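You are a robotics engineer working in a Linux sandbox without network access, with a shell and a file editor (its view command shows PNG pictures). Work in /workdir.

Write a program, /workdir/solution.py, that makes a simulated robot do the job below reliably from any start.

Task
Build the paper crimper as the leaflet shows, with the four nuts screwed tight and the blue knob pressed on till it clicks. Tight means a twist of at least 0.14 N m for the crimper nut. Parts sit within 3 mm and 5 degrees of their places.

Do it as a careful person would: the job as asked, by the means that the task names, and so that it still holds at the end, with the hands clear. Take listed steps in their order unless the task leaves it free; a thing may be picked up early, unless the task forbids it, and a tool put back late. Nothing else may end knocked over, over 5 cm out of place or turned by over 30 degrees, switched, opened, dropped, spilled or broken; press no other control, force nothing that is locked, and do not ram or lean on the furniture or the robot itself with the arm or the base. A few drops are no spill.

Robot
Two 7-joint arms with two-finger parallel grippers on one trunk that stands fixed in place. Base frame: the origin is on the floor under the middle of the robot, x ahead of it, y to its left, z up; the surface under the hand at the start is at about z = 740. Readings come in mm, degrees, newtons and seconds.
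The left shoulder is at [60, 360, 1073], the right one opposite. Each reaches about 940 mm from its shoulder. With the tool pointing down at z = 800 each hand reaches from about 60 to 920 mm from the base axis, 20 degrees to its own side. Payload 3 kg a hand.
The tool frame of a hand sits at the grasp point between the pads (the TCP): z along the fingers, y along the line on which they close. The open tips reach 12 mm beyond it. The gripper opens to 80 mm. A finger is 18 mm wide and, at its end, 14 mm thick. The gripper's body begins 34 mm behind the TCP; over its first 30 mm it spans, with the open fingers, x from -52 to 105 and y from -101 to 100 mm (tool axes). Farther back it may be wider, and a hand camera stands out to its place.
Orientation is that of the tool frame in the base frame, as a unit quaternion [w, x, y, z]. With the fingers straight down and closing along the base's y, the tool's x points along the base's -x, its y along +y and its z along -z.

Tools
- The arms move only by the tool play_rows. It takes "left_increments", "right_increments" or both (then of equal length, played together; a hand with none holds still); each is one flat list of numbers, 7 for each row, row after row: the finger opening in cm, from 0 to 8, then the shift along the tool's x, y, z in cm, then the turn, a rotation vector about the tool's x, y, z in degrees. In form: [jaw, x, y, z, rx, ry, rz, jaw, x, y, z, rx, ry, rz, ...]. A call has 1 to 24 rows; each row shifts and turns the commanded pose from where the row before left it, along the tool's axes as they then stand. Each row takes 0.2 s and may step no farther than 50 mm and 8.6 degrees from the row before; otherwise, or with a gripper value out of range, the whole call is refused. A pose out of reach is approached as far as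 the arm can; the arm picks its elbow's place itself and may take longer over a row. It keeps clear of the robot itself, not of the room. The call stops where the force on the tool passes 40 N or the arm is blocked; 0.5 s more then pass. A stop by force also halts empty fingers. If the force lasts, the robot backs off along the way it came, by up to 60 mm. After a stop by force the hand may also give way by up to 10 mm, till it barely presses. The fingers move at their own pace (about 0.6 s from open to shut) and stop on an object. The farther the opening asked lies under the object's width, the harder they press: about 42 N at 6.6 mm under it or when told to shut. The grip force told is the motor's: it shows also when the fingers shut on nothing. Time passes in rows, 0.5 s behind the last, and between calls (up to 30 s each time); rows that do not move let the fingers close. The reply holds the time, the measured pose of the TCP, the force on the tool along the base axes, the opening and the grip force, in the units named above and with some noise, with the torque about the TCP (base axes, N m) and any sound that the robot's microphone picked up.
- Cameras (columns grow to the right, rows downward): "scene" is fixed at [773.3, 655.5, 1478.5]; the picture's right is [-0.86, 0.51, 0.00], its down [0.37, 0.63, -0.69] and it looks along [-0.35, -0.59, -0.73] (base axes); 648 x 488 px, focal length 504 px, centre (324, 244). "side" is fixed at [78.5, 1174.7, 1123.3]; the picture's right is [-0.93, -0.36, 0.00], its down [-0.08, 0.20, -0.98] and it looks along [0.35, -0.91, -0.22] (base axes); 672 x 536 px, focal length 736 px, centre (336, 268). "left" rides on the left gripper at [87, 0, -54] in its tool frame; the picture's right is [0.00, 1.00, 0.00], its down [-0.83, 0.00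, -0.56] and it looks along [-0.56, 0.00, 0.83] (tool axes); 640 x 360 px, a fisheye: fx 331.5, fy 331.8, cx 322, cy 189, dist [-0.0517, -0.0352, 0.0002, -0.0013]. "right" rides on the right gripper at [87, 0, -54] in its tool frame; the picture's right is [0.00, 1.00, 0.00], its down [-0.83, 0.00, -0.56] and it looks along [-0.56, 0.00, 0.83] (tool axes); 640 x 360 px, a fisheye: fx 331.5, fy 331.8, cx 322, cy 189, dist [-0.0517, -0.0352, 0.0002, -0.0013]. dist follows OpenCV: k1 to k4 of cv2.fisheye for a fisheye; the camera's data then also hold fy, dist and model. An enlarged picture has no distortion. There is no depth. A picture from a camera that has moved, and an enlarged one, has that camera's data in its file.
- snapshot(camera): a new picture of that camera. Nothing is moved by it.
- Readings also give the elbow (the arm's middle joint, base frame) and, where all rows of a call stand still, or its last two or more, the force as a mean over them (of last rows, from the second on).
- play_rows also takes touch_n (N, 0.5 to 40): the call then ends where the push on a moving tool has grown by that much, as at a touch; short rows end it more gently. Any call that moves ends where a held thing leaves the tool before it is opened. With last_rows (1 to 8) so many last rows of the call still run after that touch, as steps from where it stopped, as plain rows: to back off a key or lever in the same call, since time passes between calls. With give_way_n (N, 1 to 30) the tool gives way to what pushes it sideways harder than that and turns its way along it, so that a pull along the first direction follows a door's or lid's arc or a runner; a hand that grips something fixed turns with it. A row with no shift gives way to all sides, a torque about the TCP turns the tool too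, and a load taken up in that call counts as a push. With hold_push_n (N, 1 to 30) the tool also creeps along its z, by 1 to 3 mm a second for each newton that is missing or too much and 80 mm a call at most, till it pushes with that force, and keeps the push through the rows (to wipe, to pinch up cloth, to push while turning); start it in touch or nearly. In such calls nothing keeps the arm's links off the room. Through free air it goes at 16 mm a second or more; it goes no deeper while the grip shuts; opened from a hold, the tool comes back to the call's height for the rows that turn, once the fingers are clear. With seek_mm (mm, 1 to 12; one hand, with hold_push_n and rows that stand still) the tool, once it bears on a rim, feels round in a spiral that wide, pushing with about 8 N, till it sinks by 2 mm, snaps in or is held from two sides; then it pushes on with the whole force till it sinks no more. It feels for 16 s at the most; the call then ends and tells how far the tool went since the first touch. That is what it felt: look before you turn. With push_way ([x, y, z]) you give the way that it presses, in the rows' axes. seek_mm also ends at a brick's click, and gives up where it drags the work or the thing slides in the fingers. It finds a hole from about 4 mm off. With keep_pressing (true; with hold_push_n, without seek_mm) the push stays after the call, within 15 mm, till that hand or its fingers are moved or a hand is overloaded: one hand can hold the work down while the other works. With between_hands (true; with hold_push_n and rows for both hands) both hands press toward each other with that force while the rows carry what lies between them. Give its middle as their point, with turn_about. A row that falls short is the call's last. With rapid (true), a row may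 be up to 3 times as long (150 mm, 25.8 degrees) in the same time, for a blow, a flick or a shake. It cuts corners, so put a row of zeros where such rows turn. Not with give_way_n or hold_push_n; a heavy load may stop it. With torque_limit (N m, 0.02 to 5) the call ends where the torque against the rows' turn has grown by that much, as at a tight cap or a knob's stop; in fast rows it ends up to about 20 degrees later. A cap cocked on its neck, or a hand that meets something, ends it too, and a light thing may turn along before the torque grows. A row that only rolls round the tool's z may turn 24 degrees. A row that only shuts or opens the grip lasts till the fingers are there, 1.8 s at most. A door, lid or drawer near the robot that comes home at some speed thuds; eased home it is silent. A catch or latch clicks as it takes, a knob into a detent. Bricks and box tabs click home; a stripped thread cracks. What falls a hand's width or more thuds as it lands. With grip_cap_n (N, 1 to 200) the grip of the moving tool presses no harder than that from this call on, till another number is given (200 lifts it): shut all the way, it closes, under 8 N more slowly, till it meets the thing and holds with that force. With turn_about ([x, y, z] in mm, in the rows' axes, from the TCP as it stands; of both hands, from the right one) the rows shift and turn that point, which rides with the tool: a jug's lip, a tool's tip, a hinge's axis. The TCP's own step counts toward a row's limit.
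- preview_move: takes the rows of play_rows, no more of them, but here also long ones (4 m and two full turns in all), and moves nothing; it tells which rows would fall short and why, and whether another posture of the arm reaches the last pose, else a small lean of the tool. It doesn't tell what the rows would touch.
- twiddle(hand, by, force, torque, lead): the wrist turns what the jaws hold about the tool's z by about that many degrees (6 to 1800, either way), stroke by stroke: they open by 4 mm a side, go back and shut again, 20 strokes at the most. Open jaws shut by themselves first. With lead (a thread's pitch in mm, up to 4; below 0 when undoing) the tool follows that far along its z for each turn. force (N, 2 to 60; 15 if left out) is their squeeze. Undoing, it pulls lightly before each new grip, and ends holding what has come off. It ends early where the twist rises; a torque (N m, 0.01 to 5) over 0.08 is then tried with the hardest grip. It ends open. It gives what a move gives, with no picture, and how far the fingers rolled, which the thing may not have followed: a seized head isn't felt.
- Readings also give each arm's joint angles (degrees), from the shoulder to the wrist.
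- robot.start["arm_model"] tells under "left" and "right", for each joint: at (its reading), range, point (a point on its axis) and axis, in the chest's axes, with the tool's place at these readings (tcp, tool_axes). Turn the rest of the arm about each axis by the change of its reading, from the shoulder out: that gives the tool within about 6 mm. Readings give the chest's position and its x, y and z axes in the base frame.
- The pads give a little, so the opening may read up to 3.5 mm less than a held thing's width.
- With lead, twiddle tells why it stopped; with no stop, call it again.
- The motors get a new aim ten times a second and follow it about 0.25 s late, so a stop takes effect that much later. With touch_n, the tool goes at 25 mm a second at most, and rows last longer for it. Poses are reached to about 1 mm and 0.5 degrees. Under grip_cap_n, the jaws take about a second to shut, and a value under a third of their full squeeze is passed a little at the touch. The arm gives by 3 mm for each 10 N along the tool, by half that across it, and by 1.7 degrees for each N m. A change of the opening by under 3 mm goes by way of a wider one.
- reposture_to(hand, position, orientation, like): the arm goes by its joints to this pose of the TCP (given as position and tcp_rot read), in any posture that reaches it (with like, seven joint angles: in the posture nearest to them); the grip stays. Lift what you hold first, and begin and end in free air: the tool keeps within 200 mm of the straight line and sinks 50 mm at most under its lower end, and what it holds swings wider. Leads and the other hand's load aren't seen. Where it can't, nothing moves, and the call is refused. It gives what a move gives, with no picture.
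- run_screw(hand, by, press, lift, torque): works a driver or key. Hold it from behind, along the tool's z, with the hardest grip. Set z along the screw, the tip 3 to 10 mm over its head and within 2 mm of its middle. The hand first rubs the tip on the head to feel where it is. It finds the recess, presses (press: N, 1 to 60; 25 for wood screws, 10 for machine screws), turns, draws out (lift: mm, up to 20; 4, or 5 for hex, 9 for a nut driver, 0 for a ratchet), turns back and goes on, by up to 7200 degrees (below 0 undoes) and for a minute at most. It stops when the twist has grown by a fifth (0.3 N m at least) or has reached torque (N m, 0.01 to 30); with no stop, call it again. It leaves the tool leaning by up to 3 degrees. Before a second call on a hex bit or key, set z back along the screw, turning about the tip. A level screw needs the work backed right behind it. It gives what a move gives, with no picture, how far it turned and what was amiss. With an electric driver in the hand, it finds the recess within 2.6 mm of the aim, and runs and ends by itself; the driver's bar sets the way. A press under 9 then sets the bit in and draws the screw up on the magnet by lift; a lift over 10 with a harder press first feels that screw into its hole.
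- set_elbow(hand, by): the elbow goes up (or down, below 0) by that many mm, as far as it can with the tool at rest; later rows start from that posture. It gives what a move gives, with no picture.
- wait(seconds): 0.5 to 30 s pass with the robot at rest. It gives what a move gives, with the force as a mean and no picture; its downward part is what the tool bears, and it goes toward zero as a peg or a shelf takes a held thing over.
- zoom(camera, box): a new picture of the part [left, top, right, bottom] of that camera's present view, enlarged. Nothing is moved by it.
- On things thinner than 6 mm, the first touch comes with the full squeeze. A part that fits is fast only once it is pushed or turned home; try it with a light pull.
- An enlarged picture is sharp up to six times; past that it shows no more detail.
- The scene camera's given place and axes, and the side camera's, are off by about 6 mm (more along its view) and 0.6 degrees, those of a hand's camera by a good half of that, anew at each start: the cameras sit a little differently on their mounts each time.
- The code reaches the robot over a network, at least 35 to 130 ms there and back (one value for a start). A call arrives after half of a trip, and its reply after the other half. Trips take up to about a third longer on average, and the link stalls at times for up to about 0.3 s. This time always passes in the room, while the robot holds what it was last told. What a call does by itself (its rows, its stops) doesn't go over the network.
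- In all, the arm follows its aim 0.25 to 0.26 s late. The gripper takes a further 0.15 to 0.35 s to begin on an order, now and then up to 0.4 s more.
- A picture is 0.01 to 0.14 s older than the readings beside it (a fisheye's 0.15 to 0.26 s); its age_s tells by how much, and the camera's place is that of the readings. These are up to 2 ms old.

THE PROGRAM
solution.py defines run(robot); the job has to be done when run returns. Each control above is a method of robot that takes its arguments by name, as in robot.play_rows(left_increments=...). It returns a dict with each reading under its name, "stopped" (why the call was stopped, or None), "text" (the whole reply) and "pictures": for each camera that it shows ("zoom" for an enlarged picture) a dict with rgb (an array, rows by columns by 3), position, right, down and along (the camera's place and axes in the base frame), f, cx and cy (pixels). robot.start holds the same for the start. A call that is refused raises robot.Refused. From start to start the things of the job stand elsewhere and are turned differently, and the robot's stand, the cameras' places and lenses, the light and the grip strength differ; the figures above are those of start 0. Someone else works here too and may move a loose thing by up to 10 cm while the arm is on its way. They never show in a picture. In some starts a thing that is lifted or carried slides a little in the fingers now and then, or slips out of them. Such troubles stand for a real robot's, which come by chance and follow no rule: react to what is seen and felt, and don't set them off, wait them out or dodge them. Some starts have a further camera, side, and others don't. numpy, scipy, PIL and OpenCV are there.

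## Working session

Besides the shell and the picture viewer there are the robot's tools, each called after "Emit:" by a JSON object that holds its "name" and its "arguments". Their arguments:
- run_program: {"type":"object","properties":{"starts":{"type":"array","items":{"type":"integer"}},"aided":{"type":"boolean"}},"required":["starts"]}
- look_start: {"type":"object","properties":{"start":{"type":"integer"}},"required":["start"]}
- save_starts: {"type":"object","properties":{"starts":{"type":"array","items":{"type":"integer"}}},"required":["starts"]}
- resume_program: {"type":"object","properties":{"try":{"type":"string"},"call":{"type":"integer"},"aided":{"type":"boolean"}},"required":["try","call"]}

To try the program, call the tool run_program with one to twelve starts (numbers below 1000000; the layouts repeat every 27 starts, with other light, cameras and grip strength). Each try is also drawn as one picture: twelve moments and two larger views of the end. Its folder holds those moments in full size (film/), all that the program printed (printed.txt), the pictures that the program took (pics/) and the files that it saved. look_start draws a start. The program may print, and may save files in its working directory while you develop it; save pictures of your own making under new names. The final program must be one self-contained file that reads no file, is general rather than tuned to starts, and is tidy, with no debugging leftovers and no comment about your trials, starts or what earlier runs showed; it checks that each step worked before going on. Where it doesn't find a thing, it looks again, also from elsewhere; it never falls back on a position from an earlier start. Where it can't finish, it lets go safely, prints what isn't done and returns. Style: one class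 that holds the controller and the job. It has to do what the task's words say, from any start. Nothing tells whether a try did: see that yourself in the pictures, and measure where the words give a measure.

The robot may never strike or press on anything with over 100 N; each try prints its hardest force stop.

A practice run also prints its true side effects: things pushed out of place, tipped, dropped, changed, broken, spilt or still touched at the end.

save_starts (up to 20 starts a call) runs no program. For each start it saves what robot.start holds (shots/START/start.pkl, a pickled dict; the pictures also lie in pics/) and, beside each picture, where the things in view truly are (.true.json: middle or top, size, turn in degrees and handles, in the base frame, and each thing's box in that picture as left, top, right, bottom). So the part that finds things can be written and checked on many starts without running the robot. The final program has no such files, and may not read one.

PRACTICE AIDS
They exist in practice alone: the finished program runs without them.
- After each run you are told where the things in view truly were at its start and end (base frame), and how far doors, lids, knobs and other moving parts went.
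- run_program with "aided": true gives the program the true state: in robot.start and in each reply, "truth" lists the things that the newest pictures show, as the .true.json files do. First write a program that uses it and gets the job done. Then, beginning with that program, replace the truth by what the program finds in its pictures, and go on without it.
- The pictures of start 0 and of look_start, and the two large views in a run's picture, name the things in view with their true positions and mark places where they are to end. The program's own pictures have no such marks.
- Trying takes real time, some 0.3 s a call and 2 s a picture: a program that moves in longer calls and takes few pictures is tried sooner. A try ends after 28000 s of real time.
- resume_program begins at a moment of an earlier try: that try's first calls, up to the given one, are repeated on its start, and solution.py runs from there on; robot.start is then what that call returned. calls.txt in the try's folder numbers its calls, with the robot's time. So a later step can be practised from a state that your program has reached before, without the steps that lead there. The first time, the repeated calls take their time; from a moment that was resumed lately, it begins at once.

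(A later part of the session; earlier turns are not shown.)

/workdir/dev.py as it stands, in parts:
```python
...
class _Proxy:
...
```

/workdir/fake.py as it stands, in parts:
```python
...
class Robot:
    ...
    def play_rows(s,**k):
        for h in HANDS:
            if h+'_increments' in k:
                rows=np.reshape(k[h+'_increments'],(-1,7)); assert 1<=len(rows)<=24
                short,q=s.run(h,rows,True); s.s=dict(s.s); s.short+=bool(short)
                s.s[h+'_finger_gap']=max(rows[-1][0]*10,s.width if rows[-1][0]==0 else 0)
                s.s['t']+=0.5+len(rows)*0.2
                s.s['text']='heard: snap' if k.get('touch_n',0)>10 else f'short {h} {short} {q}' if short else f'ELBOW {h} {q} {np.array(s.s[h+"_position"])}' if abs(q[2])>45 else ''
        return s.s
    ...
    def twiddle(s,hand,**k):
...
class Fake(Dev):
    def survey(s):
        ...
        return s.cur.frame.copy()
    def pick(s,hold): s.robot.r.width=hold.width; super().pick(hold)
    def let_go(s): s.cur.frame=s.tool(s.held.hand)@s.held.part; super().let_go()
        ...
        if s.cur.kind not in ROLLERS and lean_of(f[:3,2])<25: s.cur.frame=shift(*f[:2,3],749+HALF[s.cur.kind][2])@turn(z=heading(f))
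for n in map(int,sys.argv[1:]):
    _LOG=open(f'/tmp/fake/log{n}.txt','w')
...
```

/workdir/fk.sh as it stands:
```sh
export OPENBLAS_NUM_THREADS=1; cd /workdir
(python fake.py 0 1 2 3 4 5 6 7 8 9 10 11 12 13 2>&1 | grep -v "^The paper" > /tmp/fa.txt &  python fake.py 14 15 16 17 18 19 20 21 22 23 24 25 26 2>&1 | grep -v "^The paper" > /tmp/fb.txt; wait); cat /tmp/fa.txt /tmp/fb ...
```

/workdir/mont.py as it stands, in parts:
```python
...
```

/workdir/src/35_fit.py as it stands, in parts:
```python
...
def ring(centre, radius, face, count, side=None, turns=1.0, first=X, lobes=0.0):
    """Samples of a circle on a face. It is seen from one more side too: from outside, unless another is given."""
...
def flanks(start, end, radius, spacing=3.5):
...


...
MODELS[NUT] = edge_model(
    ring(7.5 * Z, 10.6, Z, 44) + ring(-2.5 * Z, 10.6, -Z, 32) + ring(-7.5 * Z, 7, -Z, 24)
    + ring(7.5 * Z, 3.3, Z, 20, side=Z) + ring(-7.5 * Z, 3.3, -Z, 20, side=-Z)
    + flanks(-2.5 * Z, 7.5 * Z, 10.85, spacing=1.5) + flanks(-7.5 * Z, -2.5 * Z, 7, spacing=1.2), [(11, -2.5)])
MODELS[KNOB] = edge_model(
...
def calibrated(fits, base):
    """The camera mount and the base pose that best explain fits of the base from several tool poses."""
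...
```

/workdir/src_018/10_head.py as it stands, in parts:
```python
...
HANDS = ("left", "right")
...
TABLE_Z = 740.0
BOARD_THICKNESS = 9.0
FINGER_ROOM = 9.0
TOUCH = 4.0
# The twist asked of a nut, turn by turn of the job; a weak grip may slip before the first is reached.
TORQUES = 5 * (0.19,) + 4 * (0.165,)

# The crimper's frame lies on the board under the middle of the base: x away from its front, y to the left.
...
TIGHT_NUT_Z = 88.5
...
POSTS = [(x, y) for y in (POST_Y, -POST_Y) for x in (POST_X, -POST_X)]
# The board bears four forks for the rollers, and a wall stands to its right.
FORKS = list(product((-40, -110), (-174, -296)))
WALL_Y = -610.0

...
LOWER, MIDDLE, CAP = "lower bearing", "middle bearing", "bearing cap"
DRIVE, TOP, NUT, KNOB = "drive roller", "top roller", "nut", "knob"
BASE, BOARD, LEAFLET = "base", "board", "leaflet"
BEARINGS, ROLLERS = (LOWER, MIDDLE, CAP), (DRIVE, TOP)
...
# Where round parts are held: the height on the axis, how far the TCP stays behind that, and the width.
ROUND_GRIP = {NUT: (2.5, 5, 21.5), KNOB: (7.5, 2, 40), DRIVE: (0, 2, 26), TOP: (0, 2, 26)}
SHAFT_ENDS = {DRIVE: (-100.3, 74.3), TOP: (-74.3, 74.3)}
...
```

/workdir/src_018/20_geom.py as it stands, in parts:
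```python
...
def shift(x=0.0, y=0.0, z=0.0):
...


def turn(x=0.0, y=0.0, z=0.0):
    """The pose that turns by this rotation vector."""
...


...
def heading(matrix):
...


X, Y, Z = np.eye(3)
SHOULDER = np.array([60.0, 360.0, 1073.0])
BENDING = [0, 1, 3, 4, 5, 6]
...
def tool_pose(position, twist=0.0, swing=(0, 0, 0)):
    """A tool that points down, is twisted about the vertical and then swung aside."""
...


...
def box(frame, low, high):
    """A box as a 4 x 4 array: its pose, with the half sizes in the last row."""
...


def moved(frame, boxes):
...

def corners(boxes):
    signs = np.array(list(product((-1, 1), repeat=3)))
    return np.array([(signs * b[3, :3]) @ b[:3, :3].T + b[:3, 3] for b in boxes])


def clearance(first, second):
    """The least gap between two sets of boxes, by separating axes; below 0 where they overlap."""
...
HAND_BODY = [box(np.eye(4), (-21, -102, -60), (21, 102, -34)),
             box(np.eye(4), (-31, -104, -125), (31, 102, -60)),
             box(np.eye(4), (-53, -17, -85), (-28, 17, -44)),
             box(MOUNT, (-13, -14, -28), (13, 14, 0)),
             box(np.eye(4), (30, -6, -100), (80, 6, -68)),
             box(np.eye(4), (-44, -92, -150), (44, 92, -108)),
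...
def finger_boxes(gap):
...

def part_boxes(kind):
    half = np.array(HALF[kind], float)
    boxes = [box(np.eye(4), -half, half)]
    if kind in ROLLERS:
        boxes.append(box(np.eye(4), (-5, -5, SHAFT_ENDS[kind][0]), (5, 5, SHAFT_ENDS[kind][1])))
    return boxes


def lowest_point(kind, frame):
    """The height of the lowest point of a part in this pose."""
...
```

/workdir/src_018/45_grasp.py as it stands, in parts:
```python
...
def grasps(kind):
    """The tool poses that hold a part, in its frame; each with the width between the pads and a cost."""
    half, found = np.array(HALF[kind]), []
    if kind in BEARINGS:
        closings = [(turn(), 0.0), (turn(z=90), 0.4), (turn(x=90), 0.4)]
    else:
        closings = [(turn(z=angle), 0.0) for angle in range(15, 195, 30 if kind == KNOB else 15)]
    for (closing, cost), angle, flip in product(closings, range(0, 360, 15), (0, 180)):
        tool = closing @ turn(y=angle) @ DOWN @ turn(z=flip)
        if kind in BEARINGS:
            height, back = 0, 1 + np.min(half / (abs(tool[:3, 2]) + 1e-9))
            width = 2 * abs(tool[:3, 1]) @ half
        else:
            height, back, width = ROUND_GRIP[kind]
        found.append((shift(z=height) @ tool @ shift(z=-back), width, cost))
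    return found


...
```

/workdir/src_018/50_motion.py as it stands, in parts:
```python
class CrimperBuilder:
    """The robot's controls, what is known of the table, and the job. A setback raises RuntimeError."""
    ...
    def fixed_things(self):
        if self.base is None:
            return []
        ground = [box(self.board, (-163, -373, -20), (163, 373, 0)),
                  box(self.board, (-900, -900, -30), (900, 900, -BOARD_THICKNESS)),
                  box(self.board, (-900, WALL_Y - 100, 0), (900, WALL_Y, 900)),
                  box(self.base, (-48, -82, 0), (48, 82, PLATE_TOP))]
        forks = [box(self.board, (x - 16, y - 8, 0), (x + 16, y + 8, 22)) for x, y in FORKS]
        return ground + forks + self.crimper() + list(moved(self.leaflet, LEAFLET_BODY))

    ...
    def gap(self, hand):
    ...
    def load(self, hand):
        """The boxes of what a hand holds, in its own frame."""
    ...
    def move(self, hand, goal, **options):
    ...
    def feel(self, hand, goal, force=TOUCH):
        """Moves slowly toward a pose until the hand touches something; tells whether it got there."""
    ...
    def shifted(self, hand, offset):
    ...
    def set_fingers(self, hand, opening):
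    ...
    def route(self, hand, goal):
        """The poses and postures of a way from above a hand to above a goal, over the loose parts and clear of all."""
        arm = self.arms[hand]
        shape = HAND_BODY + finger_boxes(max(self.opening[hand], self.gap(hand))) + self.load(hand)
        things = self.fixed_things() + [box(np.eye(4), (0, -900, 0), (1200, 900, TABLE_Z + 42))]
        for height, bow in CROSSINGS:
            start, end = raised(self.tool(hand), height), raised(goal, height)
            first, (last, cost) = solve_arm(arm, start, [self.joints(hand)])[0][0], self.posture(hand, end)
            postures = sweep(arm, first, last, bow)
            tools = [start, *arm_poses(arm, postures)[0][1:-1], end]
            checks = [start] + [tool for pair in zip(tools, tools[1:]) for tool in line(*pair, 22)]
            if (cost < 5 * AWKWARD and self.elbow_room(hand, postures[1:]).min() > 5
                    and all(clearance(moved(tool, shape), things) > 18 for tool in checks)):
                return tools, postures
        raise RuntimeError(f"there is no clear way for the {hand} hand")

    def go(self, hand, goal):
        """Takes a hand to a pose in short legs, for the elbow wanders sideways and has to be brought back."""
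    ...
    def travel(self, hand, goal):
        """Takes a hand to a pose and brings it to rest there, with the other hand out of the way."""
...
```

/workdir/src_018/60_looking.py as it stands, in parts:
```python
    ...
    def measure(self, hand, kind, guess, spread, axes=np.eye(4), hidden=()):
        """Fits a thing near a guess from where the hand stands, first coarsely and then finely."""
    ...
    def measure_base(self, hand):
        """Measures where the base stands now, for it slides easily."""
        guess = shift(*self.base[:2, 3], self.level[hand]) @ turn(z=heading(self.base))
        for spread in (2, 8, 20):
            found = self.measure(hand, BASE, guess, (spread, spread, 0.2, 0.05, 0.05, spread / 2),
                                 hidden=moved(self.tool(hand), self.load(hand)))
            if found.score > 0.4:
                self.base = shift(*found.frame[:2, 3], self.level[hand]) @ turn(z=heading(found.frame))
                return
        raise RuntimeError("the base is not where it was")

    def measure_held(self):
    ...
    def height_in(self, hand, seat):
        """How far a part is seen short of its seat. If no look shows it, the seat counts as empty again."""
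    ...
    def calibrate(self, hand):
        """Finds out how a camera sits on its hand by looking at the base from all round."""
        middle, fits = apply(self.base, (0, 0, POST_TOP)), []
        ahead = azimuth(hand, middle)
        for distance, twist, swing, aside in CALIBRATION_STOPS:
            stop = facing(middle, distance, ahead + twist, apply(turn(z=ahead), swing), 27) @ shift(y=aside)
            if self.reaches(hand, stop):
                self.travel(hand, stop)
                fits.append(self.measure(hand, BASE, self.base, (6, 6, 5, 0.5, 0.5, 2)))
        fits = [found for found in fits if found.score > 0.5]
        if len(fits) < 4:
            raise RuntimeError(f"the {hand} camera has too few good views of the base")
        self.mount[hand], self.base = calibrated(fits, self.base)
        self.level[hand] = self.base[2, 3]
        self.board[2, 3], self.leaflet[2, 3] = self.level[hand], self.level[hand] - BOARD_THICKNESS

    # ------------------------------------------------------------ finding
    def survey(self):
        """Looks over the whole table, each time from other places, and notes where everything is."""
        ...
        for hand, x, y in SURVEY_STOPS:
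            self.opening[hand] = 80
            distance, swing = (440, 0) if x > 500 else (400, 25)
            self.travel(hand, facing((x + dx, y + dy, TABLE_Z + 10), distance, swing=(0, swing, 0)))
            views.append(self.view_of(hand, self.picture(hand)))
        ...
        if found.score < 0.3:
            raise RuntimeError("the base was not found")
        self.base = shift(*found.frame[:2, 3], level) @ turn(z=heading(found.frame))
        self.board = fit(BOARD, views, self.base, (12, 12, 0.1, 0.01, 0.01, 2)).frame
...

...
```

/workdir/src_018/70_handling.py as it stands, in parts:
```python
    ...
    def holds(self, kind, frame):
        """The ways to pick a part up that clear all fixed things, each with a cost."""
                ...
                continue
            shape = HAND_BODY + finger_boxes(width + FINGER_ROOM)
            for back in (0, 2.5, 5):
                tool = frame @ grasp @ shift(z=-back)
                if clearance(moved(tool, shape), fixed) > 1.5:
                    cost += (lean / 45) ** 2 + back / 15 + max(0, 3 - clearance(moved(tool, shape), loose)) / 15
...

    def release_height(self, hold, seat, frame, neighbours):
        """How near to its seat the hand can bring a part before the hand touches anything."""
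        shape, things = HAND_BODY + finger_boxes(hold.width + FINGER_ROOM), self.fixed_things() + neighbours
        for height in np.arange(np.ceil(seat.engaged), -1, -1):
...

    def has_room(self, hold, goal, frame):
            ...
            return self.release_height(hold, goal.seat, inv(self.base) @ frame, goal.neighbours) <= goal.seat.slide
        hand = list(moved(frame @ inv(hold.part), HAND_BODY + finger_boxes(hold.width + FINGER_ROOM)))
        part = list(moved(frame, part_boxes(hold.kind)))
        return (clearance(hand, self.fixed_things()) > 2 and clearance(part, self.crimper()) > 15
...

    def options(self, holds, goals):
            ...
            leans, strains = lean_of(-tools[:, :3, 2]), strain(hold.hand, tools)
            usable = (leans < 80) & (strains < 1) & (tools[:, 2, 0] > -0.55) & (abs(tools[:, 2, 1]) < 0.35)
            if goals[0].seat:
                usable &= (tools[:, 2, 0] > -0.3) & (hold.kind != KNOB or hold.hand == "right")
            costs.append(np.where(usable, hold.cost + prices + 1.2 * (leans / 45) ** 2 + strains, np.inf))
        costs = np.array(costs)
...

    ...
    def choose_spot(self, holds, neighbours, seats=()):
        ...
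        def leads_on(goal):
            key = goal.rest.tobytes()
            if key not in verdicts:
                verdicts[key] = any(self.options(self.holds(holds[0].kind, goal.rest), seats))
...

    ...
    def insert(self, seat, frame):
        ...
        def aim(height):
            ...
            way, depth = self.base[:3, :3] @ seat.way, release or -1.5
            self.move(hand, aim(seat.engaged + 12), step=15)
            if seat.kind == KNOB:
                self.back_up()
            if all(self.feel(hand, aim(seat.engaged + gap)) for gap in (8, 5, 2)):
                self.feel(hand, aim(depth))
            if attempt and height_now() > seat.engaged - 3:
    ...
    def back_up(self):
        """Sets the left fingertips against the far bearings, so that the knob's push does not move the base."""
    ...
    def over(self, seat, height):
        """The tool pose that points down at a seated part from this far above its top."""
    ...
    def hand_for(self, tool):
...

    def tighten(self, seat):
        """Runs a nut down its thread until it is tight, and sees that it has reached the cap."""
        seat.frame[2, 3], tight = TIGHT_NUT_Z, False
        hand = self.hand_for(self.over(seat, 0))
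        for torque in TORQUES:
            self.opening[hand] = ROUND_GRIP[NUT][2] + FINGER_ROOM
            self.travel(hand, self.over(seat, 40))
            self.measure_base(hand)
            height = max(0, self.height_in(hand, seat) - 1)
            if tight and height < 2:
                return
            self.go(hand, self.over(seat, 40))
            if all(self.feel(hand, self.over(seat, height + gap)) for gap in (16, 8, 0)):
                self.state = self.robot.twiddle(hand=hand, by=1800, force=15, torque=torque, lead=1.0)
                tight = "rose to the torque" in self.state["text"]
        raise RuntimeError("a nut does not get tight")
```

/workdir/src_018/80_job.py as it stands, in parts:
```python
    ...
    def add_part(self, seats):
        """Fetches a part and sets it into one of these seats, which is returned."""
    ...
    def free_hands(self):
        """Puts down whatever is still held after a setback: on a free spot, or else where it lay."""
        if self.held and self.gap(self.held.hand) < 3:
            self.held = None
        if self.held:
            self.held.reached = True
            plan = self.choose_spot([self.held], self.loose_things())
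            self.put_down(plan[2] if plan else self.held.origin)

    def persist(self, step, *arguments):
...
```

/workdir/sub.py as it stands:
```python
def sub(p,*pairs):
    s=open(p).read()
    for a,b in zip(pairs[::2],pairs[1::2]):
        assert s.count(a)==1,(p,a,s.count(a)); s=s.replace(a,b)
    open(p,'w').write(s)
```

```bash
cd /workdir; sed -i 's/^for kw in .*/for kw in (dict(r=10.9,fl=10.95,hole=3.2),dict(r=11,fl=11,hole=3.2),dict(r=10.9,fl=10.95,hole=3.1)):/' t_nm.py; python t_nm.py
cat > t_bs.py <<'E'
from rp import *
fs=[f for f in sorted(glob.glob('runs/018_start*/m*.pkl'))]
rows=[]
for f in fs:
    d=pickle.load(open(f,'rb'))
    if d['kind']!=BASE or d['spread'][2]>1: continue
    rows.append(f)
print(len(rows)); pickle.dump(rows,open('/tmp/basefiles.pkl','wb'))
E
python t_bs.py; grep -h "measure .* base" runs/018_start*/log.txt | awk '{for(i=1;i<=NF;i++) if($i=="sc") print $(i+1)}' | sort -n | awk '{a[int($1*20)]++} END{for(k=0;k<20;k++) if(a[k]) printf "%.2f:%d ",k/20,a[k]; print ""}'; grep  "measure .* base sc 0.[0-3]" runs/018_start*/log.txt | cut -c10-190 | sed 's/  */ /g' | head -40
```

```text
13 25 17
{'r': 10.9, 'fl': 10.95, 'hole': 3.2} | sc 0.748 err [-0.3  0.2  1.3] sd [0.4 0.6 0.3] | sc 0.671 err [ 0.1 -0.2  0. ] sd [0.6 0.9 0.6] | sc 0.764 err [-0.3  0.   0.4] sd [0.4 0.4 0.3]
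{'r': 11, 'fl': 11, 'hole': 3.2} | sc 0.726 err [-0.2  0.2  1.1] sd [0.3 0.5 0.3] | sc 0.662 err [ 0.1 -0.2 -0.1] sd [0.6 1.  0.6] | sc 0.773 err [-0.  0.  0.] sd [0.4 0.4 0.3]
{'r': 10.9, 'fl': 10.95, 'hole': 3.1} | sc 0.774 err [-0.3  0.3  1.4] sd [0.4 0.6 0.3] | sc 0.678 err [ 0.1 -0.2  0.1] sd [0.5 1.  0.6] | sc 0.773 err [-0.4  0.   0.4] sd [0.4 0.4 0.3]
416
0.30:3 0.35:20 0.40:37 0.45:78 0.50:93 0.55:63 0.60:51 0.65:38 0.70:54 0.75:93 0.80:48 0.85:6 
start15/log.txt:[ 880 1465.8] measure left base sc 0.39 d [ 0.5 -0.2 0.1] r [ 0. -0. 0.] -> [446.2 -29.7 748.9] head 0.7 lean 0.0 | err [ 0.2 0.3 -0.1] tyaw -89.0 ttilt 0
start15/log.txt:[ 881 1465.8] measure left base sc 0.39 d [ 0.4 -0.5 0.1] r [ 0. -0. 0.] -> [446.1 -30. 748.8] head 0.7 lean 0.0 | err [ 0.1 -0. -0.2] tyaw -89.0 ttilt 0
start15/log.txt:[ 882 1465.8] measure left base sc 0.38 d [ 0.4 -0.5 0.1] r [ 0. -0. 0.] -> [446.1 -30.1 748.8] head 0.7 lean 0.0 | err [ 0.1 -0.1 -0.2] tyaw -89.0 ttilt 0
start15/log.txt:[ 885 1469.0] measure left base sc 0.37 d [ 0.6 -0.3 0.1] r [ 0. -0. 0.1] -> [446.3 -29.8 748.9] head 0.8 lean 0.0 | err [ 0.3 0.2 -0.1] tyaw -89.0 ttilt 0
start18/log.txt:[ 624 815.9] measure left base sc 0.39 d [-0. 0.4 -0. ] r [-0. 0. -0.2] -> [497. -29.2 749.2] head -0.2 lean 0.0 | err [-0. -0.2 0.2] tyaw -90.0 ttilt 0
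start18/log.txt:[ 787 1251.3] measure left base sc 0.35 d [1.2 0.2 0.1] r [ 0. -0. 0.1] -> [496.8 -28.8 749.2] head -0.1 lean 0.0 | err [0.7 0.2 0.2] tyaw -90.0 ttilt 0
start18/log.txt:[ 788 1251.3] measure left base sc 0.39 d [1.1 0. 0. ] r [ 0. -0. -0.] -> [496.6 -29. 749.2] head -0.2 lean 0.0 | err [0.6 0. 0.2] tyaw -90.0 ttilt 0
start18/log.txt:[ 789 1251.3] measure left base sc 0.38 d [1. 0. 0.] r [ 0. -0. -0.1] -> [496.6 -29. 749.2] head -0.3 lean 0.0 | err [0.6 0. 0.2] tyaw -90.0 ttilt 0
start18/log.txt:[ 792 1254.1] measure left base sc 0.31 d [1.1 0.1 0. ] r [ 0. -0. 0.2] -> [496.6 -28.9 749.2] head -0.0 lean 0.0 | err [0.6 0.1 0.2] tyaw -90.0 ttilt 0
start18/log.txt:[ 793 1254.1] measure left base sc 0.39 d [ 0.9 -0.1 0. ] r [ 0. -0. -0.1] -> [496.4 -29.1 749.2] head -0.3 lean 0.0 | err [ 0.4 -0.1 0.2] tyaw -90.0 ttilt 0
start18/log.txt:[ 794 1254.1] measure left base sc 0.39 d [ 0.9 -0.2 0. ] r [ 0. -0. -0.1] -> [496.4 -29.2 749.2] head -0.3 lean 0.0 | err [ 0.4 -0.2 0.2] tyaw -90.0 ttilt 0
start18/log.txt:[ 797 1257.0] measure left base sc 0.36 d [0.9 0.2 0. ] r [ 0. -0. 0.2] -> [496.4 -28.9 749.2] head -0.0 lean 0.0 | err [0.4 0.1 0.2] tyaw -90.0 ttilt 0
start18/log.txt:[ 798 1257.0] measure left base sc 0.35 d [ 0.5 -0.2 0. ] r [-0. -0. -0.1] -> [496. -29.3 749.2] head -0.3 lean 0.0 | err [ 0. -0.3 0.2] tyaw -90.0 ttilt 0
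start18/log.txt:[ 799 1257.0] measure left base sc 0.37 d [ 0.5 -0.2 0. ] r [-0. -0. -0.2] -> [496.1 -29.2 749.2] head -0.3 lean 0.0 | err [ 0.1 -0.2 0.2] tyaw -90.0 ttilt 0
start18/log.txt:[ 828 1301.7] measure left base sc 0.32 d [0.9 0.2 0.1] r [-0. -0. -0.1] -> [496.3 -29.2 749.2] head -0.3 lean 0.0 | err [ 0.3 -0.2 0.2] tyaw -90.0 ttilt 0
start18/log.txt:[ 829 1301.7] measure left base sc 0.38 d [ 1.1 -0. 0. ] r [-0. -0. -0.] -> [496.5 -29.4 749.2] head -0.2 lean 0.0 | err [ 0.5 -0.4 0.2] tyaw -90.0 ttilt 0
start18/log.txt:[ 830 1301.7] measure left base sc 0.37 d [ 1. -0.1 0. ] r [-0. -0. -0.1] -> [496.4 -29.5 749.2] head -0.2 lean 0.0 | err [ 0.4 -0.5 0.2] tyaw -90.0 ttilt 0
start18/log.txt:[ 833 1304.5] measure left base sc 0.30 d [1. 0.4 0. ] r [ 0. -0. 0.1] -> [496.4 -29. 749.2] head -0.1 lean 0.0 | err [0.4 0. 0.2] tyaw -90.0 ttilt 0
start18/log.txt:[ 848 1387.3] measure left base sc 0.37 d [ 0.3 0.3 -0. ] r [ 0. -0. 0.] -> [496.5 -29. 749.1] head -0.3 lean 0.0 | err [0.5 1. 0.1] tyaw -90.0 ttilt 0
start18/log.txt:[ 860 1469.8] measure left base sc 0.37 d [0.2 0.2 0. ] r [ 0. -0. -0.] -> [496.2 -29.2 749.2] head -0.4 lean 0.0 | err [0.2 0.8 0.2] tyaw -90.0 ttilt 0
start18/log.txt:[ 938 1570.7] measure left base sc 0.37 d [-0. 0.1 0. ] r [-0. 0. -0.2] -> [495.3 -29.5 749.2] head -0.5 lean 0.0 | err [-0.7 0.5 0.2] tyaw -90.0 ttilt 0
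start18/log.txt:[1173 1760.8] measure left base sc 0.35 d [0.6 0.5 0. ] r [ 0. -0. 0.2] -> [496.2 -28.6 749.2] head -0.4 lean 0.0 | err [0.2 0.4 0.2] tyaw -91.0 ttilt 0
start21/log.txt:[ 828 1380.9] measure left base sc 0.39 d [0.3 0.2 0.1] r [ 0. -0. -0.5] -> [446.3 -77.5 749. ] head -0.5 lean 0.0 | err [ 0.3 0.5 -0. ] tyaw -91.0 ttilt 0
```

```bash
cd /workdir; python - <<'E'
from sub import sub
sub('src/35_fit.py','''    ring(7.5 * Z, 10.6, Z, 44) + ring(-2.5 * Z, 10.6, -Z, 32) + ring(-7.5 * Z, 7, -Z, 24)
    + ring(7.5 * Z, 3.3, Z, 20, side=Z) + ring(-7.5 * Z, 3.3, -Z, 20, side=-Z)
    + flanks(-2.5 * Z, 7.5 * Z, 10.85, spacing=1.5)''','''    ring(7.5 * Z, 10.95, Z, 44) + ring(-2.5 * Z, 10.95, -Z, 32) + ring(-7.5 * Z, 7, -Z, 24)
    + ring(7.5 * Z, 3.15, Z, 20, side=Z) + ring(-7.5 * Z, 3.15, -Z, 20, side=-Z)
    + flanks(-2.5 * Z, 7.5 * Z, 11, spacing=1.5)''')
sub('src/10_head.py','''# The twist asked of a nut, turn by turn of the job; a weak grip may slip before the first is reached.
TORQUES = 5 * (0.19,) + 4 * (0.165,)
''','''# Twists on a nut in N m: where it counts as run down, the least that is accepted, and the aim.
SNUG_TWIST, LEAST_TWIST, FULL_TWIST = 0.12, 0.17, 0.24
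''','''# The board bears four forks for the rollers, and a wall stands to its right.
FORKS = list(product((-40, -110), (-174, -296)))
''','''# The board bears forks and pegs (x, y, half length, half width, height), and a wall stands to its right.
FIXTURES = ([(x, y, 14.5, 6.5, 19) for x in (-40, -110) for y in (-174, -297)]
            + [(75, y, 2.5, 2.5, 10) for y in (164, 216, 268, 320)] + [(55, -200, 4.5, 4.5, 11)])
''','KNOB: (7.5, 2, 40)','KNOB: (8, 4, 40)')
sub('src/20_geom.py','''def corners(boxes):''','''def column(frame, boxes):
    """Boxes at a pose and on their way straight down to it."""
    return np.concatenate([moved(shift(z=height) @ frame, boxes) for height in range(0, 120, 20)])


def corners(boxes):''','''def part_boxes(kind):''','''def hand_boxes(gap):
    return HAND_BODY + finger_boxes(gap)


def part_boxes(kind):''')
sub('src/45_grasp.py','range(0, 360, 15), (0, 180))','range(0, 360, 5 if kind == KNOB else 15), (0, 180))')
sub('src/50_motion.py','''        forks = [box(self.board, (x - 16, y - 8, 0), (x + 16, y + 8, 22)) for x, y in FORKS]
        return ground + forks +''','''        fixtures = [box(self.board, (x - dx, y - dy, 0), (x + dx, y + dy, top)) for x, y, dx, dy, top in FIXTURES]
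        return ground + fixtures +''',
'''        shape = HAND_BODY + finger_boxes(max(self.opening[hand], self.gap(hand))) + self.load(hand)
        things = self.fixed_things() + [box(np.eye(4), (0, -900, 0), (1200, 900, TABLE_Z + 42))]
''','''        shape = hand_boxes(max(self.opening[hand], self.gap(hand))) + self.load(hand)
        if clearance(column(goal, shape), self.fixed_things()) < 0:
            raise RuntimeError(f"there is no room for the {hand} hand")
        things = self.fixed_things() + [box(np.eye(4), (0, -900, 0), (1200, 900, TABLE_Z + 42))]
''')
sub('src/60_looking.py','''        guess = shift(*self.base[:2, 3], self.level[hand]) @ turn(z=heading(self.base))
        for spread in (2, 8, 20):
            found = self.measure(hand, BASE, guess, (spread, spread, 0.2, 0.05, 0.05, spread / 2),
                                 hidden=moved(self.tool(hand), self.load(hand)))
            if found.score > 0.4:
                self.base = shift(*found.frame[:2, 3], self.level[hand]) @ turn(z=heading(found.frame))
                return
        raise RuntimeError("the base is not where it was")
''','''        guess, fits = level_pose(self.base, self.level[hand]), []
        for spread in (2, 8, 20):
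            fits.append(self.measure(hand, BASE, guess, (spread, spread, 0.2, 0.05, 0.05, spread / 2),
                                     hidden=moved(self.tool(hand), self.load(hand))))
            if fits[-1].score > 0.4:
                break
        found = max(fits, key=lambda option: option.score)
        if found.score < 0.26:
            raise RuntimeError("the base is not where it was")
        self.base = level_pose(found.frame, self.level[hand])
''','''        self.mount[hand], self.base = calibrated(fits, self.base)
        self.level[hand] = self.base[2, 3]
        self.board[2, 3], self.leaflet[2, 3] = self.level[hand], self.level[hand] - BOARD_THICKNESS
''','''        self.mount[hand], base = calibrated(fits, self.base)
        correction = shift(*(base - self.base)[:3, 3])
        self.base, self.board, self.leaflet = base, correction @ self.board, correction @ self.leaflet
        self.level[hand] = base[2, 3]
''','self.base = shift(*found.frame[:2, 3], level) @ turn(z=heading(found.frame))','self.base = level_pose(found.frame, level)')
sub('src/20_geom.py','''X, Y, Z = np.eye(3)
''','''def level_pose(matrix, height):
    return shift(*matrix[:2, 3], height) @ turn(z=heading(matrix))


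X, Y, Z = np.eye(3)
''')
sub('src/70_handling.py','''            shape = HAND_BODY + finger_boxes(width + FINGER_ROOM)
''','''            shape = hand_boxes(width + FINGER_ROOM)
''','if clearance(moved(tool, shape), fixed) > 1.5:','if clearance(column(tool, shape), fixed) > 1.5:',
'shape, things = HAND_BODY + finger_boxes(hold.width + FINGER_ROOM), self','shape, things = hand_boxes(hold.width + FINGER_ROOM), self',
'''        hand = list(moved(frame @ inv(hold.part), HAND_BODY + finger_boxes(hold.width + FINGER_ROOM)))
''','''        hand = list(column(frame @ inv(hold.part), hand_boxes(hold.width + FINGER_ROOM)))
''','''            key = goal.rest.tobytes()
''','''            key = tuple(np.round(goal.rest[:3, 0 if holds[0].kind in BEARINGS else 2:]).ravel())
''','''        self.opening[hand] = 80
        self.travel(hand, shift(z=40) @ near @ hold.tool)
''','''        hover = shift(z=40) @ near @ hold.tool
        roomy = clearance(column(hover, finger_boxes(80)), self.fixed_things()) > 8
        self.opening[hand] = 80 if roomy else hold.width + FINGER_ROOM
        self.travel(hand, hover)
''','''            self.move(hand, aim(seat.engaged + 12), step=15)
            if seat.kind == KNOB:
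                self.back_up()
            if all(self.feel(hand, aim(seat.engaged + gap)) for gap in (8, 5, 2)):
''','''            if seat.kind == KNOB:
                self.back_up()
            if all(self.feel(hand, aim(seat.engaged + gap)) for gap in (12, 8, 5, 2)):
''','''    def tighten(self, seat):
        """Runs a nut down its thread until it is tight, and sees that it has reached the cap."""
        seat.frame[2, 3], tight = TIGHT_NUT_Z, False
        hand = self.hand_for(self.over(seat, 0))
        for torque in TORQUES:
''','''    def twist(self, hand):
        """Turns a nut on in small steps with the hardest grip; tells the greatest twist that it has borne."""
        opening, readings, borne = self.opening[hand], [], 0
        self.set_fingers(hand, 0)
        while borne < FULL_TWIST and len(readings) < 25:
            self.move(hand, self.tool(hand) @ turn(z=2), rest=1)
            readings.append(self.state[hand + "_wrist_torque"][2])
            borne = max(borne, sum(readings[-4:]) / 4)
        self.set_fingers(hand, opening)
        return borne

    def tighten(self, seat):
        """Runs a nut down its thread, sees that it has reached the cap, and twists it tight."""
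        seat.frame[2, 3], snug = TIGHT_NUT_Z, False
        hand = self.hand_for(self.over(seat, 0))
        for _ in range(9):
''','''            height = max(0, self.height_in(hand, seat) - 1)
            if tight and height < 2:
                return
            self.go(hand, self.over(seat, 40))
            if all(self.feel(hand, self.over(seat, height + gap)) for gap in (16, 8, 0)):
                self.state = self.robot.twiddle(hand=hand, by=1800, force=15, torque=torque, lead=1.0)
                tight = "rose to the torque" in self.state["text"]
''','''            height = max(0, self.height_in(hand, seat))
            self.go(hand, self.over(seat, 40))
            if not all(self.feel(hand, self.over(seat, height + gap)) for gap in (16, 8, 0)):
                continue
            if snug and height < 2.5:
                if self.twist(hand) > LEAST_TWIST:
                    return
                snug = False
            else:
                self.state = self.robot.twiddle(hand=hand, by=1800, force=15, torque=SNUG_TWIST, lead=1.0)
                snug = "rose to the torque" in self.state["text"]
''')
sub('src/80_job.py','''        if self.held and self.gap(self.held.hand) < 3:
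            self.held = None
''','''        if self.held:
            self.set_fingers(self.held.hand, 0)
        if self.held and self.gap(self.held.hand) < 3:
            self.held = None
''')
E
cat > t_knob.py <<'E'
import glob,pickle,time
exec(''.join(open(f).read() for f in sorted(glob.glob('/workdir/src/[1-8]*.py'))))
np.set_printoptions(precision=1,suppress=True,linewidth=170)
d=pickle.load(open('shots/7/start.pkl','rb'))
b=CrimperBuilder(SimpleNamespace(start=d))
b.base=shift(446.6,-29.9,749.1)@turn(z=-1); b.board=shift(448.4,-30.1,749); b.leaflet=shift(613.7,-49.5,740)
for s in b.seats[:-1]:
    s.filled=True
    if s.kind==NUT: s.frame[2,3]=TIGHT_NUT_Z
seat=b.seats[-1]; things=b.fixed_things(); shape=hand_boxes(49)
h,back,_=ROUND_GRIP[KNOB]
for a in (20,25,30,35,40,45,50,55,60):
  for tw in (-90,90):
    tool=b.base@tool_pose((0,-100.5-h,38),tw,(90-a,0,0))@shift(z=-back)
    c=[(round(clearance([x],[t]),1),i,j) for i,x in enumerate(moved(tool,shape)) for j,t in enumerate(things)]
    pick=shift(0,0,15.5)@inv(b.base@seat.frame)@tool
    low=corners(moved(pick,shape))[:,:,2].min(1)
    print(a,tw,[(float(a),i,j) for a,i,j in sorted(c)[:2]],'pick low',low.min().round(1),low.argmin())
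E
python t_knob.py; grep -h "height_in" runs/018_start[03]/log.txt | awk '{printf "%s ",$NF}'
```

```text
20 -90 [(3.5, 2, 4), (4.7, 2, 0)] pick low 12.9 7
20 90 [(-19.9, 3, 1), (-12.4, 4, 0)] pick low 12.9 7
25 -90 [(3.5, 2, 4), (10.4, 2, 0)] pick low 12.4 7
25 90 [(-25.4, 3, 1), (-17.7, 3, 0)] pick low 12.4 7
30 -90 [(3.5, 2, 4), (16.2, 2, 0)] pick low 12.1 7
30 90 [(-24.1, 3, 0), (-15.1, 3, 1)] pick low 12.1 7
35 -90 [(3.7, 2, 4), (19.5, 7, 20)] pick low 8.3 3
35 90 [(-13.7, 3, 0), (-4.7, 3, 1)] pick low 11.8 7
40 -90 [(9.4, 2, 4), (19.5, 7, 20)] pick low -1.2 3
40 90 [(-5.0, 3, 0), (4.0, 3, 1)] pick low 11.6 7
45 -90 [(15.6, 2, 4), (19.5, 7, 20)] pick low -10.5 3
45 90 [(4.1, 3, 0), (13.1, 3, 1)] pick low 11.5 7
50 -90 [(19.5, 7, 20), (19.5, 8, 20)] pick low -19.6 3
50 90 [(13.4, 3, 0), (19.5, 7, 20)] pick low 11.5 7
55 -90 [(19.5, 7, 20), (19.5, 8, 20)] pick low -28.3 3
55 90 [(19.5, 7, 20), (19.5, 8, 20)] pick low 7.6 2
60 -90 [(19.5, 7, 20), (19.5, 8, 20)] pick low -38.7 3
60 90 [(15.5, 2, 29), (15.5, 2, 30)] pick low 1.6 2
0.1 0.1 -0.9 0.7 0.6 -0.3 0.0 1.0 6.9 4.0 1.4 0.9 7.6 4.3 2.1 7.3 4.3 1.7 1.5 7.5 4.3 1.8 1.2 0.1 -0.4 -0.7 0.7 0.3 -0.5 0.6 -0.3 7.4 4.4 1.9 7.7 4.8 2.4 2.0 7.0 4.3 1.9 1.3 7.5 4.3 1.8 -0.6 
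```

```bash
cd /workdir; python - <<'E'
from sub import sub
sub('src/70_handling.py','''        self.set_fingers(hand, opening)
        return borne''','''        self.set_fingers(hand, opening)
        self.move(hand, self.shifted(hand, 40 * Z), step=20)
        return borne''','snug and height < 2.5','snug and height < 2','(tools[:, 2, 0] > -0.55)','(tools[:, 2, 0] > -0.6)')
sub('fake.py',"s.s['t']+=0.5+len(rows)*0.2","s.s['t']+=0.5+len(rows)*0.2; s.s[h+'_wrist_torque']=[0,0,0.3]")
E
time bash fk.sh
```

```text
Stopped: a nut does not get tight. Not done: nut, nut, nut, nut, knob
0 setbacks 7 done 8 spots 0 t 1164 calls 993 cpu 30 wall (167, 208) left 403 short 0 rep 75 dev 10
Stopped: a nut does not get tight. Not done: nut, nut, nut, nut, knob
1 setbacks 7 done 8 spots 0 t 1075 calls 952 cpu 26 wall (88, 61) left 413 short 0 rep 46 dev 5
Stopped: a nut does not get tight. Not done: nut, nut, nut, nut, knob
2 setbacks 7 done 8 spots 0 t 1130 calls 977 cpu 30 wall (110, 328) left 400 short 0 rep 43 dev 6
Stopped: a nut does not get tight. Not done: nut, nut, nut, nut, knob
3 setbacks 7 done 8 spots 1 t 1167 calls 1002 cpu 25 wall (104, 284) left 429 short 0 rep 58 dev 32
Stopped: a nut does not get tight. Not done: nut, nut, nut, nut, knob
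4 setbacks 7 done 8 spots 0 t 1081 calls 957 cpu 24 wall (177, 57) left 407 short 0 rep 48 dev 6
Stopped: a nut does not get tight. Not done: nut, nut, nut, nut, knob
5 setbacks 7 done 8 spots 0 t 1157 calls 991 cpu 26 wall (168, 234) left 400 short 0 rep 74 dev 5
Stopped: a nut does not get tight. Not done: nut, nut, nut, nut, knob
6 setbacks 7 done 8 spots 0 t 1111 calls 974 cpu 23 wall (263, 260) left 430 short 0 rep 47 dev 9
Stopped: a nut does not get tight. Not done: nut, nut, nut, nut, knob
7 setbacks 7 done 8 spots 0 t 1246 calls 1030 cpu 26 wall (104, 109) left 436 short 0 rep 72 dev 7
Stopped: a nut does not get tight. Not done: nut, nut, nut, nut, knob
8 setbacks 7 done 8 spots 0 t 1176 calls 997 cpu 25 wall (137, 2) left 420 short 0 rep 73 dev 11
Stopped: a nut does not get tight. Not done: nut, nut, nut, nut, knob
9 setbacks 7 done 8 spots 0 t 1125 calls 971 cpu 23 wall (270, 202) left 409 short 0 rep 56 dev 6
Stopped: a nut does not get tight. Not done: nut, nut, nut, nut, knob
10 setbacks 7 done 8 spots 0 t 1121 calls 969 cpu 24 wall (121, 92) left 450 short 0 rep 48 dev 6
Stopped: a nut does not get tight. Not done: nut, nut, nut, nut, knob
11 setbacks 7 done 8 spots 0 t 1191 calls 1002 cpu 24 wall (164, 169) left 413 short 0 rep 73 dev 6
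Stopped: a nut does not get tight. Not done: nut, nut, nut, nut, knob
12 setbacks 7 done 8 spots 1 t 1195 calls 1016 cpu 27 wall (105, 162) left 432 short 0 rep 54 dev 11
Stopped: a nut does not get tight. Not done: nut, nut, nut, nut, knob
13 setbacks 7 done 8 spots 0 t 1206 calls 1010 cpu 22 wall (108, 1203) left 437 short 0 rep 71 dev 8
Stopped: a nut does not get tight. Not done: nut, nut, nut, nut, knob
14 setbacks 7 done 8 spots 0 t 1156 calls 990 cpu 27 wall (108, 61) left 436 short 0 rep 62 dev 13
Stopped: a nut does not get tight. Not done: nut, nut, nut, nut, knob
15 setbacks 7 done 8 spots 1 t 1184 calls 1013 cpu 28 wall (104, 108) left 408 short 0 rep 64 dev 7
Stopped: a nut does not get tight. Not done: nut, nut, nut, nut, knob
16 setbacks 7 done 8 spots 0 t 1097 calls 956 cpu 27 wall (125, 63) left 387 short 0 rep 50 dev 6
Stopped: a nut does not get tight. Not done: nut, nut, nut, nut, knob
17 setbacks 7 done 8 spots 0 t 1202 calls 1014 cpu 24 wall (126, 0) left 408 short 0 rep 75 dev 9
Stopped: a nut does not get tight. Not done: nut, nut, nut, nut, knob
18 setbacks 7 done 8 spots 2 t 1248 calls 1056 cpu 26 wall (99, 457) left 397 short 0 rep 66 dev 6
Stopped: a nut does not get tight. Not done: nut, nut, nut, nut, knob
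19 setbacks 7 done 8 spots 0 t 1194 calls 1000 cpu 24 wall (262, 305) left 418 short 0 rep 78 dev 10
Stopped: a nut does not get tight. Not done: nut, nut, nut, nut, knob
20 setbacks 7 done 8 spots 0 t 1135 calls 981 cpu 25 wall (171, 85) left 404 short 0 rep 57 dev 6
Stopped: a nut does not get tight. Not done: nut, nut, nut, nut, knob
21 setbacks 7 done 8 spots 0 t 1251 calls 1033 cpu 25 wall (160, 363) left 419 short 0 rep 79 dev 6
Stopped: a nut does not get tight. Not done: nut, nut, nut, nut, knob
22 setbacks 7 done 8 spots 0 t 1140 calls 982 cpu 23 wall (201, 57) left 415 short 0 rep 66 dev 6
Stopped: a nut does not get tight. Not done: nut, nut, nut, nut, knob
23 setbacks 7 done 8 spots 0 t 1087 calls 958 cpu 22 wall (234, 0) left 422 short 0 rep 60 dev 12
Stopped: a nut does not get tight. Not done: nut, nut, nut, nut, knob
24 setbacks 7 done 8 spots 0 t 1178 calls 999 cpu 24 wall (201, 57) left 437 short 0 rep 69 dev 10
Stopped: a nut does not get tight. Not done: nut, nut, nut, nut, knob
25 setbacks 7 done 8 spots 0 t 1161 calls 998 cpu 26 wall (208, 1157) left 405 short 0 rep 63 dev 14
Stopped: a nut does not get tight. Not done: nut, nut, nut, nut, knob
26 setbacks 7 done 8 spots 0 t 1071 calls 950 cpu 27 wall (211, 57) left 405 short 0 rep 52 dev 7
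real	5m56.250s
user	11m16.059s
sys	0m1.349s
```

```bash
cd /workdir; python - <<'E'
from sub import sub
sub('fake.py','''    def pick(s,hold): s.robot''','''    def height_in(s,hand,seat): super().height_in(hand,seat); return 0.3
    def pick(s,hold): s.robot''','for n in map(int,sys.argv[1:]):','for n in map(int,sys.argv[1:] if __name__=="__main__" else []):')
E
cat > fuzz.py <<'E'
"""Random lying poses of one kind: can it be brought into its seat?"""
import sys
from fake import *
import fake
kind={'knob':KNOB,'nut':NUT,'cap':CAP,'mid':MIDDLE,'low':LOWER,'top':TOP,'drive':DRIVE}[sys.argv[1]]
rng=np.random.default_rng(int(sys.argv[2])); N=int(sys.argv[3])
for k in range(N):
    n=int(rng.integers(27)); fake._LOG=open(f'/tmp/fake/fz_{sys.argv[1]}_{sys.argv[2]}_{k}.txt','w')
    d=Fake(_Proxy(Robot(n))); d.n=n; d.spots=0; d.survey(); d.level={h:749 for h in HANDS}
    d.base=d.base@shift(*rng.normal([-1.5,0,0],[1.5,1.5,0]))@turn(z=rng.normal(-.5,.5))
    step=[s for s in d.steps if s[0].kind==kind][0]
    for s in d.seats[:d.seats.index(step[-1])]:
        s.filled=s.done=True
        if s.kind==NUT: s.frame[2,3]=TIGHT_NUT_Z
    while True:
        tilt=rng.choice([0,0,56,90,180] if kind in (KNOB,NUT) else [90] if kind in ROLLERS else [0,90,180,270])
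        p=rng.uniform([-170,-300],[140,300])*rng.choice([.55,1])
        f=d.board@shift(*p,0)@turn(z=rng.uniform(0,360))@turn(x=tilt)@turn(z=15*(kind==KNOB))
        f=shift(z=749-lowest_point(kind,f))@f
        if clearance(moved(f,part_boxes(kind)),d.fixed_things()[2:])>3: break
    d.parts=[SimpleNamespace(kind=kind,frame=f)]
    d.sightings=[SimpleNamespace(kind=kind,frame=shift(*f[:2,3],762),score=.9)]
    t0=time.time(); res='ok'
    try: d.add_part(step)
    except RuntimeError as e: res=str(e)
    if res!='ok' or d.spots>1 or time.time()-t0>15: print(k,'layout',n,d.board[:2,3],'at',p,'tilt',tilt,'head',round(heading(f)),'axis az',round(np.degrees(np.arctan2(f[1,2],f[0,2]))),'spots',d.spots,res,f'{time.time()-t0:.0f}s',flush=True)
print('end',kind)
E
export OPENBLAS_NUM_THREADS=1; (timeout 550 python fuzz.py knob 1 40 > /tmp/z1.txt 2>&1 & timeout 550 python fuzz.py knob 2 40 > /tmp/z2.txt 2>&1; wait); cat /tmp/z1.txt /tmp/z2.txt
```

```text
Traceback (most recent call last):
  File "/workdir/fuzz.py", line 9, in <module>
    d=Fake(_Proxy(Robot(n))); d.n=n; d.spots=0; d.survey(); d.level={h:749 for h in HANDS}
           ^^^^^^
NameError: name '_Proxy' is not defined
Traceback (most recent call last):
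  File "/workdir/fuzz.py", line 9, in <module>
    d=Fake(_Proxy(Robot(n))); d.n=n; d.spots=0; d.survey(); d.level={h:749 for h in HANDS}
           ^^^^^^
NameError: name '_Proxy' is not defined
```

```bash
cd /workdir; sed -i 's/d=Fake(_Proxy/d=Fake(fake._Proxy/' fuzz.py; export OPENBLAS_NUM_THREADS=1; (timeout 550 python fuzz.py knob 1 40 > /tmp/z1.txt 2>&1 & timeout 550 python fuzz.py knob 2 40 > /tmp/z2.txt 2>&1; wait); cat /tmp/z1.txt /tmp/z2.txt
```

```text
15 layout 7 [448. -30.] at [ 77. -78.] tilt 90 head -54 axis az -144 spots 0 no knob was found 2s
16 layout 5 [548. -80.] at [-89. -18.] tilt 90 head 172 axis az 82 spots 0 no knob was found 2s
18 layout 2 [498. -30.] at [128.  24.] tilt 90 head -169 axis az 101 spots 0 no knob was found 2s
20 layout 18 [498. -30.] at [-156. -195.] tilt 56 head -158 axis az 103 spots 0 no knob was found 2s
end knob
3 layout 15 [448. -30.] at [121. 150.] tilt 90 head -153 axis az 117 spots 0 no knob was found 2s
18 layout 18 [498. -30.] at [  30. -130.] tilt 90 head 85 axis az -5 spots 0 there is no room for the right hand 1s
25 layout 6 [ 598. -180.] at [92. 10.] tilt 180 head 120 axis az 45 spots 2 ok 44s
end knob
```

```bash
cd /workdir; cat /tmp/fake/fz_knob_2_18.txt | cut -c1-220; cat /tmp/fake/fz_knob_2_25.txt | grep -v "feel T" | cut -c1-220; cat /tmp/fake/fz_knob_1_20.txt | head -8 | cut -c1-220
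```

```text
[   0    0.0] survey
[   6    5.1]  inspect knob [ 528. -160.  769.] lean 90 right
[   8    5.1]  choose right w 40 cost 0.34 pick [ 538. -161.  773.   -5.    2.   25.   -0.] place [ 496. -144.  791.  -91.   25.   -0.    0.] seat 0.2s
[   0    0.0] survey
[   6    5.9]  inspect knob [ 690. -170.  764.] lean 180 right
[   6    5.9]  choose none 0.0s
[   6    5.9]  choose none 0.2s
[   6    5.9]  choose none 2.4s
[   6    5.9]  choose none 24.0s
[   6    5.9]  choose none 0.2s
[   6    5.9]  choose none 2.4s
[   8    5.9]  choose right w 40 cost 0.53 pick [ 690. -170.  766.  165.    0.    0.   -0.] place [483.  20. 766. 105.   0.   0.  -0.] SPOT 0.4s
[  20   21.8]  picked gap 40
[  25   29.7]  let_go gap 40 part [483.  20. 760.] head 60.0 lean 180.0 
[  37   45.4]  inspect knob [483.  20. 764.] lean 180 left
[  37   45.4]  choose none 0.2s
[  37   45.4]  choose none 1.0s
[  39   45.4]  choose left w 40 cost 0.55 pick [ 484.   23.  765. -105.  -19.    5.    0.] place [ 483.   21.  775. -139.   23.  -51.    0.] SPOT 1.7s
[  50   60.3]  picked gap 40
[  56   70.6]  let_go gap 40 part [483.  20. 768.] head 30.0 lean 105.0 
[  65   80.8]  inspect knob [483.  20. 772.] lean 105 left
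[  71   88.2]  choose right w 40 cost 0.25 pick [491.  23. 774.  28.   6.  20.  -0.] place [ 597. -287.  791.  -90.    0.    0.   -0.] seat 0.4s
[  82  101.8]  picked gap 40
[  90  115.6]    text reposture_to DEV 10 left [597. -71. 840.] [ 11.  42.  23. 105.  84.  37.  42.] [ 31.  40.  -0. 105.  95.  48.  42.]
[  98  131.4]    text play_rows heard: snap
[  98  131.4]  let_go gap 40 part [ 597. -262.  787.] head -0.0 lean 90.0 
[   0    0.0] survey
[   6    5.5]  inspect knob [ 342. -225.  766.] lean 56 right
[   6    5.5]  choose none 0.0s
[  16   18.6]  inspect knob [ 342. -225.  766.] lean 56 left
[  16   18.6]  choose none 0.0s
[  16   18.6] survey
[  16   18.6] survey
[  22   24.8]  inspect knob [ 342. -225.  766.] lean 56 left
```

```bash
cd /workdir; python - <<'E'
from sub import sub
sub('src/45_grasp.py','''30 if kind == KNOB else 15)]
''','''30 if kind == KNOB else 15)]
        closings += [(turn(x=90), 0.6)] * (kind not in ROLLERS)
''','''            height, back, width = ROUND_GRIP[kind]
''','''            height, back, width = ROUND_GRIP[kind] if abs(tool[2, 1]) < 0.5 else (0, 3, 2 * half[2])
''')
sub('src/70_handling.py','''        self.opening[hand] = 80 if roomy else hold.width + FINGER_ROOM
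''','''        self.set_fingers(hand, 80 if roomy else hold.width + FINGER_ROOM)
''','''            if goals[0].seat:
                usable &= (tools[:, 2, 0] > -0.3) & (hold.kind != KNOB or hold.hand == "right")
''','''            if goals[0].seat:
                usable &= (tools[:, 2, 0] > 0.3) & (hold.hand == "right") if hold.kind == KNOB else tools[:, 2, 0] > -0.3
''')
E
export OPENBLAS_NUM_THREADS=1; ( (timeout 200 python fuzz.py knob 1 40; timeout 180 python fuzz.py nut 1 40; timeout 170 python fuzz.py top 1 30) > /tmp/z1.txt 2>&1 & (timeout 200 python fuzz.py knob 2 40;  timeout 180 python fuzz.py cap 1 40; timeout 170 python fuzz.py mid 1 30) > /tmp/z2.txt 2>&1; wait); cat /tmp/z1.txt /tmp/z2.txt
```

```text
20 layout 18 [498. -30.] at [-156. -195.] tilt 56 head -158 axis az 103 spots 0 no knob was found 2s
end knob
Traceback (most recent call last):
  File "/workdir/fuzz.py", line 12, in <module>
    for s in d.seats[:d.seats.index(step[-1])]:
                      ~~~~~~~~~~~~~^^^^^^^^^^
ValueError: The truth value of an array with more than one element is ambiguous. Use a.any() or a.all()
6 layout 2 [498. -30.] at [114. 114.] tilt 90 head -180 axis az 90 spots 0 no top roller was found 1s
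11 layout 21 [448. -80.] at [-91. -65.] tilt 90 head 0 axis az -90 spots 0 no top roller was found 1s
12 layout 10 [448. -30.] at [  17. -127.] tilt 90 head -78 axis az -168 spots 0 no top roller was found 1s
13 layout 21 [448. -80.] at [ 125. -207.] tilt 90 head -176 axis az 94 spots 0 no top roller was found 2s
14 layout 19 [ 548. -180.] at [-17. 151.] tilt 90 head -73 axis az -163 spots 0 no top roller was found 2s
22 layout 7 [448. -30.] at [  49. -148.] tilt 90 head -67 axis az -157 spots 0 no top roller was found 1s
23 layout 22 [ 498. -130.] at [ -21. -125.] tilt 90 head -111 axis az 159 spots 0 no top roller was found 1s
25 layout 11 [448. -80.] at [-84. -48.] tilt 90 head 170 axis az 80 spots 0 no top roller was found 2s
29 layout 4 [548. -80.] at [ 28. 153.] tilt 90 head -105 axis az 165 spots 0 no top roller was found 1s
end top roller
13 layout 18 [498. -30.] at [  21. -130.] tilt 180 head -25 axis az -100 spots 2 ok 10s
15 layout 1 [548.  20.] at [-114. -120.] tilt 180 head 5 axis az -70 spots 2 ok 11s
25 layout 6 [ 598. -180.] at [92. 10.] tilt 180 head 120 axis az 45 spots 2 ok 39s
31 layout 4 [548. -80.] at [  16. -157.] tilt 180 head 16 axis az -59 spots 2 ok 11s
Traceback (most recent call last):
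  File "/workdir/fuzz.py", line 12, in <module>
    for s in d.seats[:d.seats.index(step[-1])]:
                      ~~~~~~~~~~~~~^^^^^^^^^^
ValueError: The truth value of an array with more than one element is ambiguous. Use a.any() or a.all()
Traceback (most recent call last):
  File "/workdir/fuzz.py", line 12, in <module>
    for s in d.seats[:d.seats.index(step[-1])]:
                      ~~~~~~~~~~~~~^^^^^^^^^^
ValueError: The truth value of an array with more than one element is ambiguous. Use a.any() or a.all()
```

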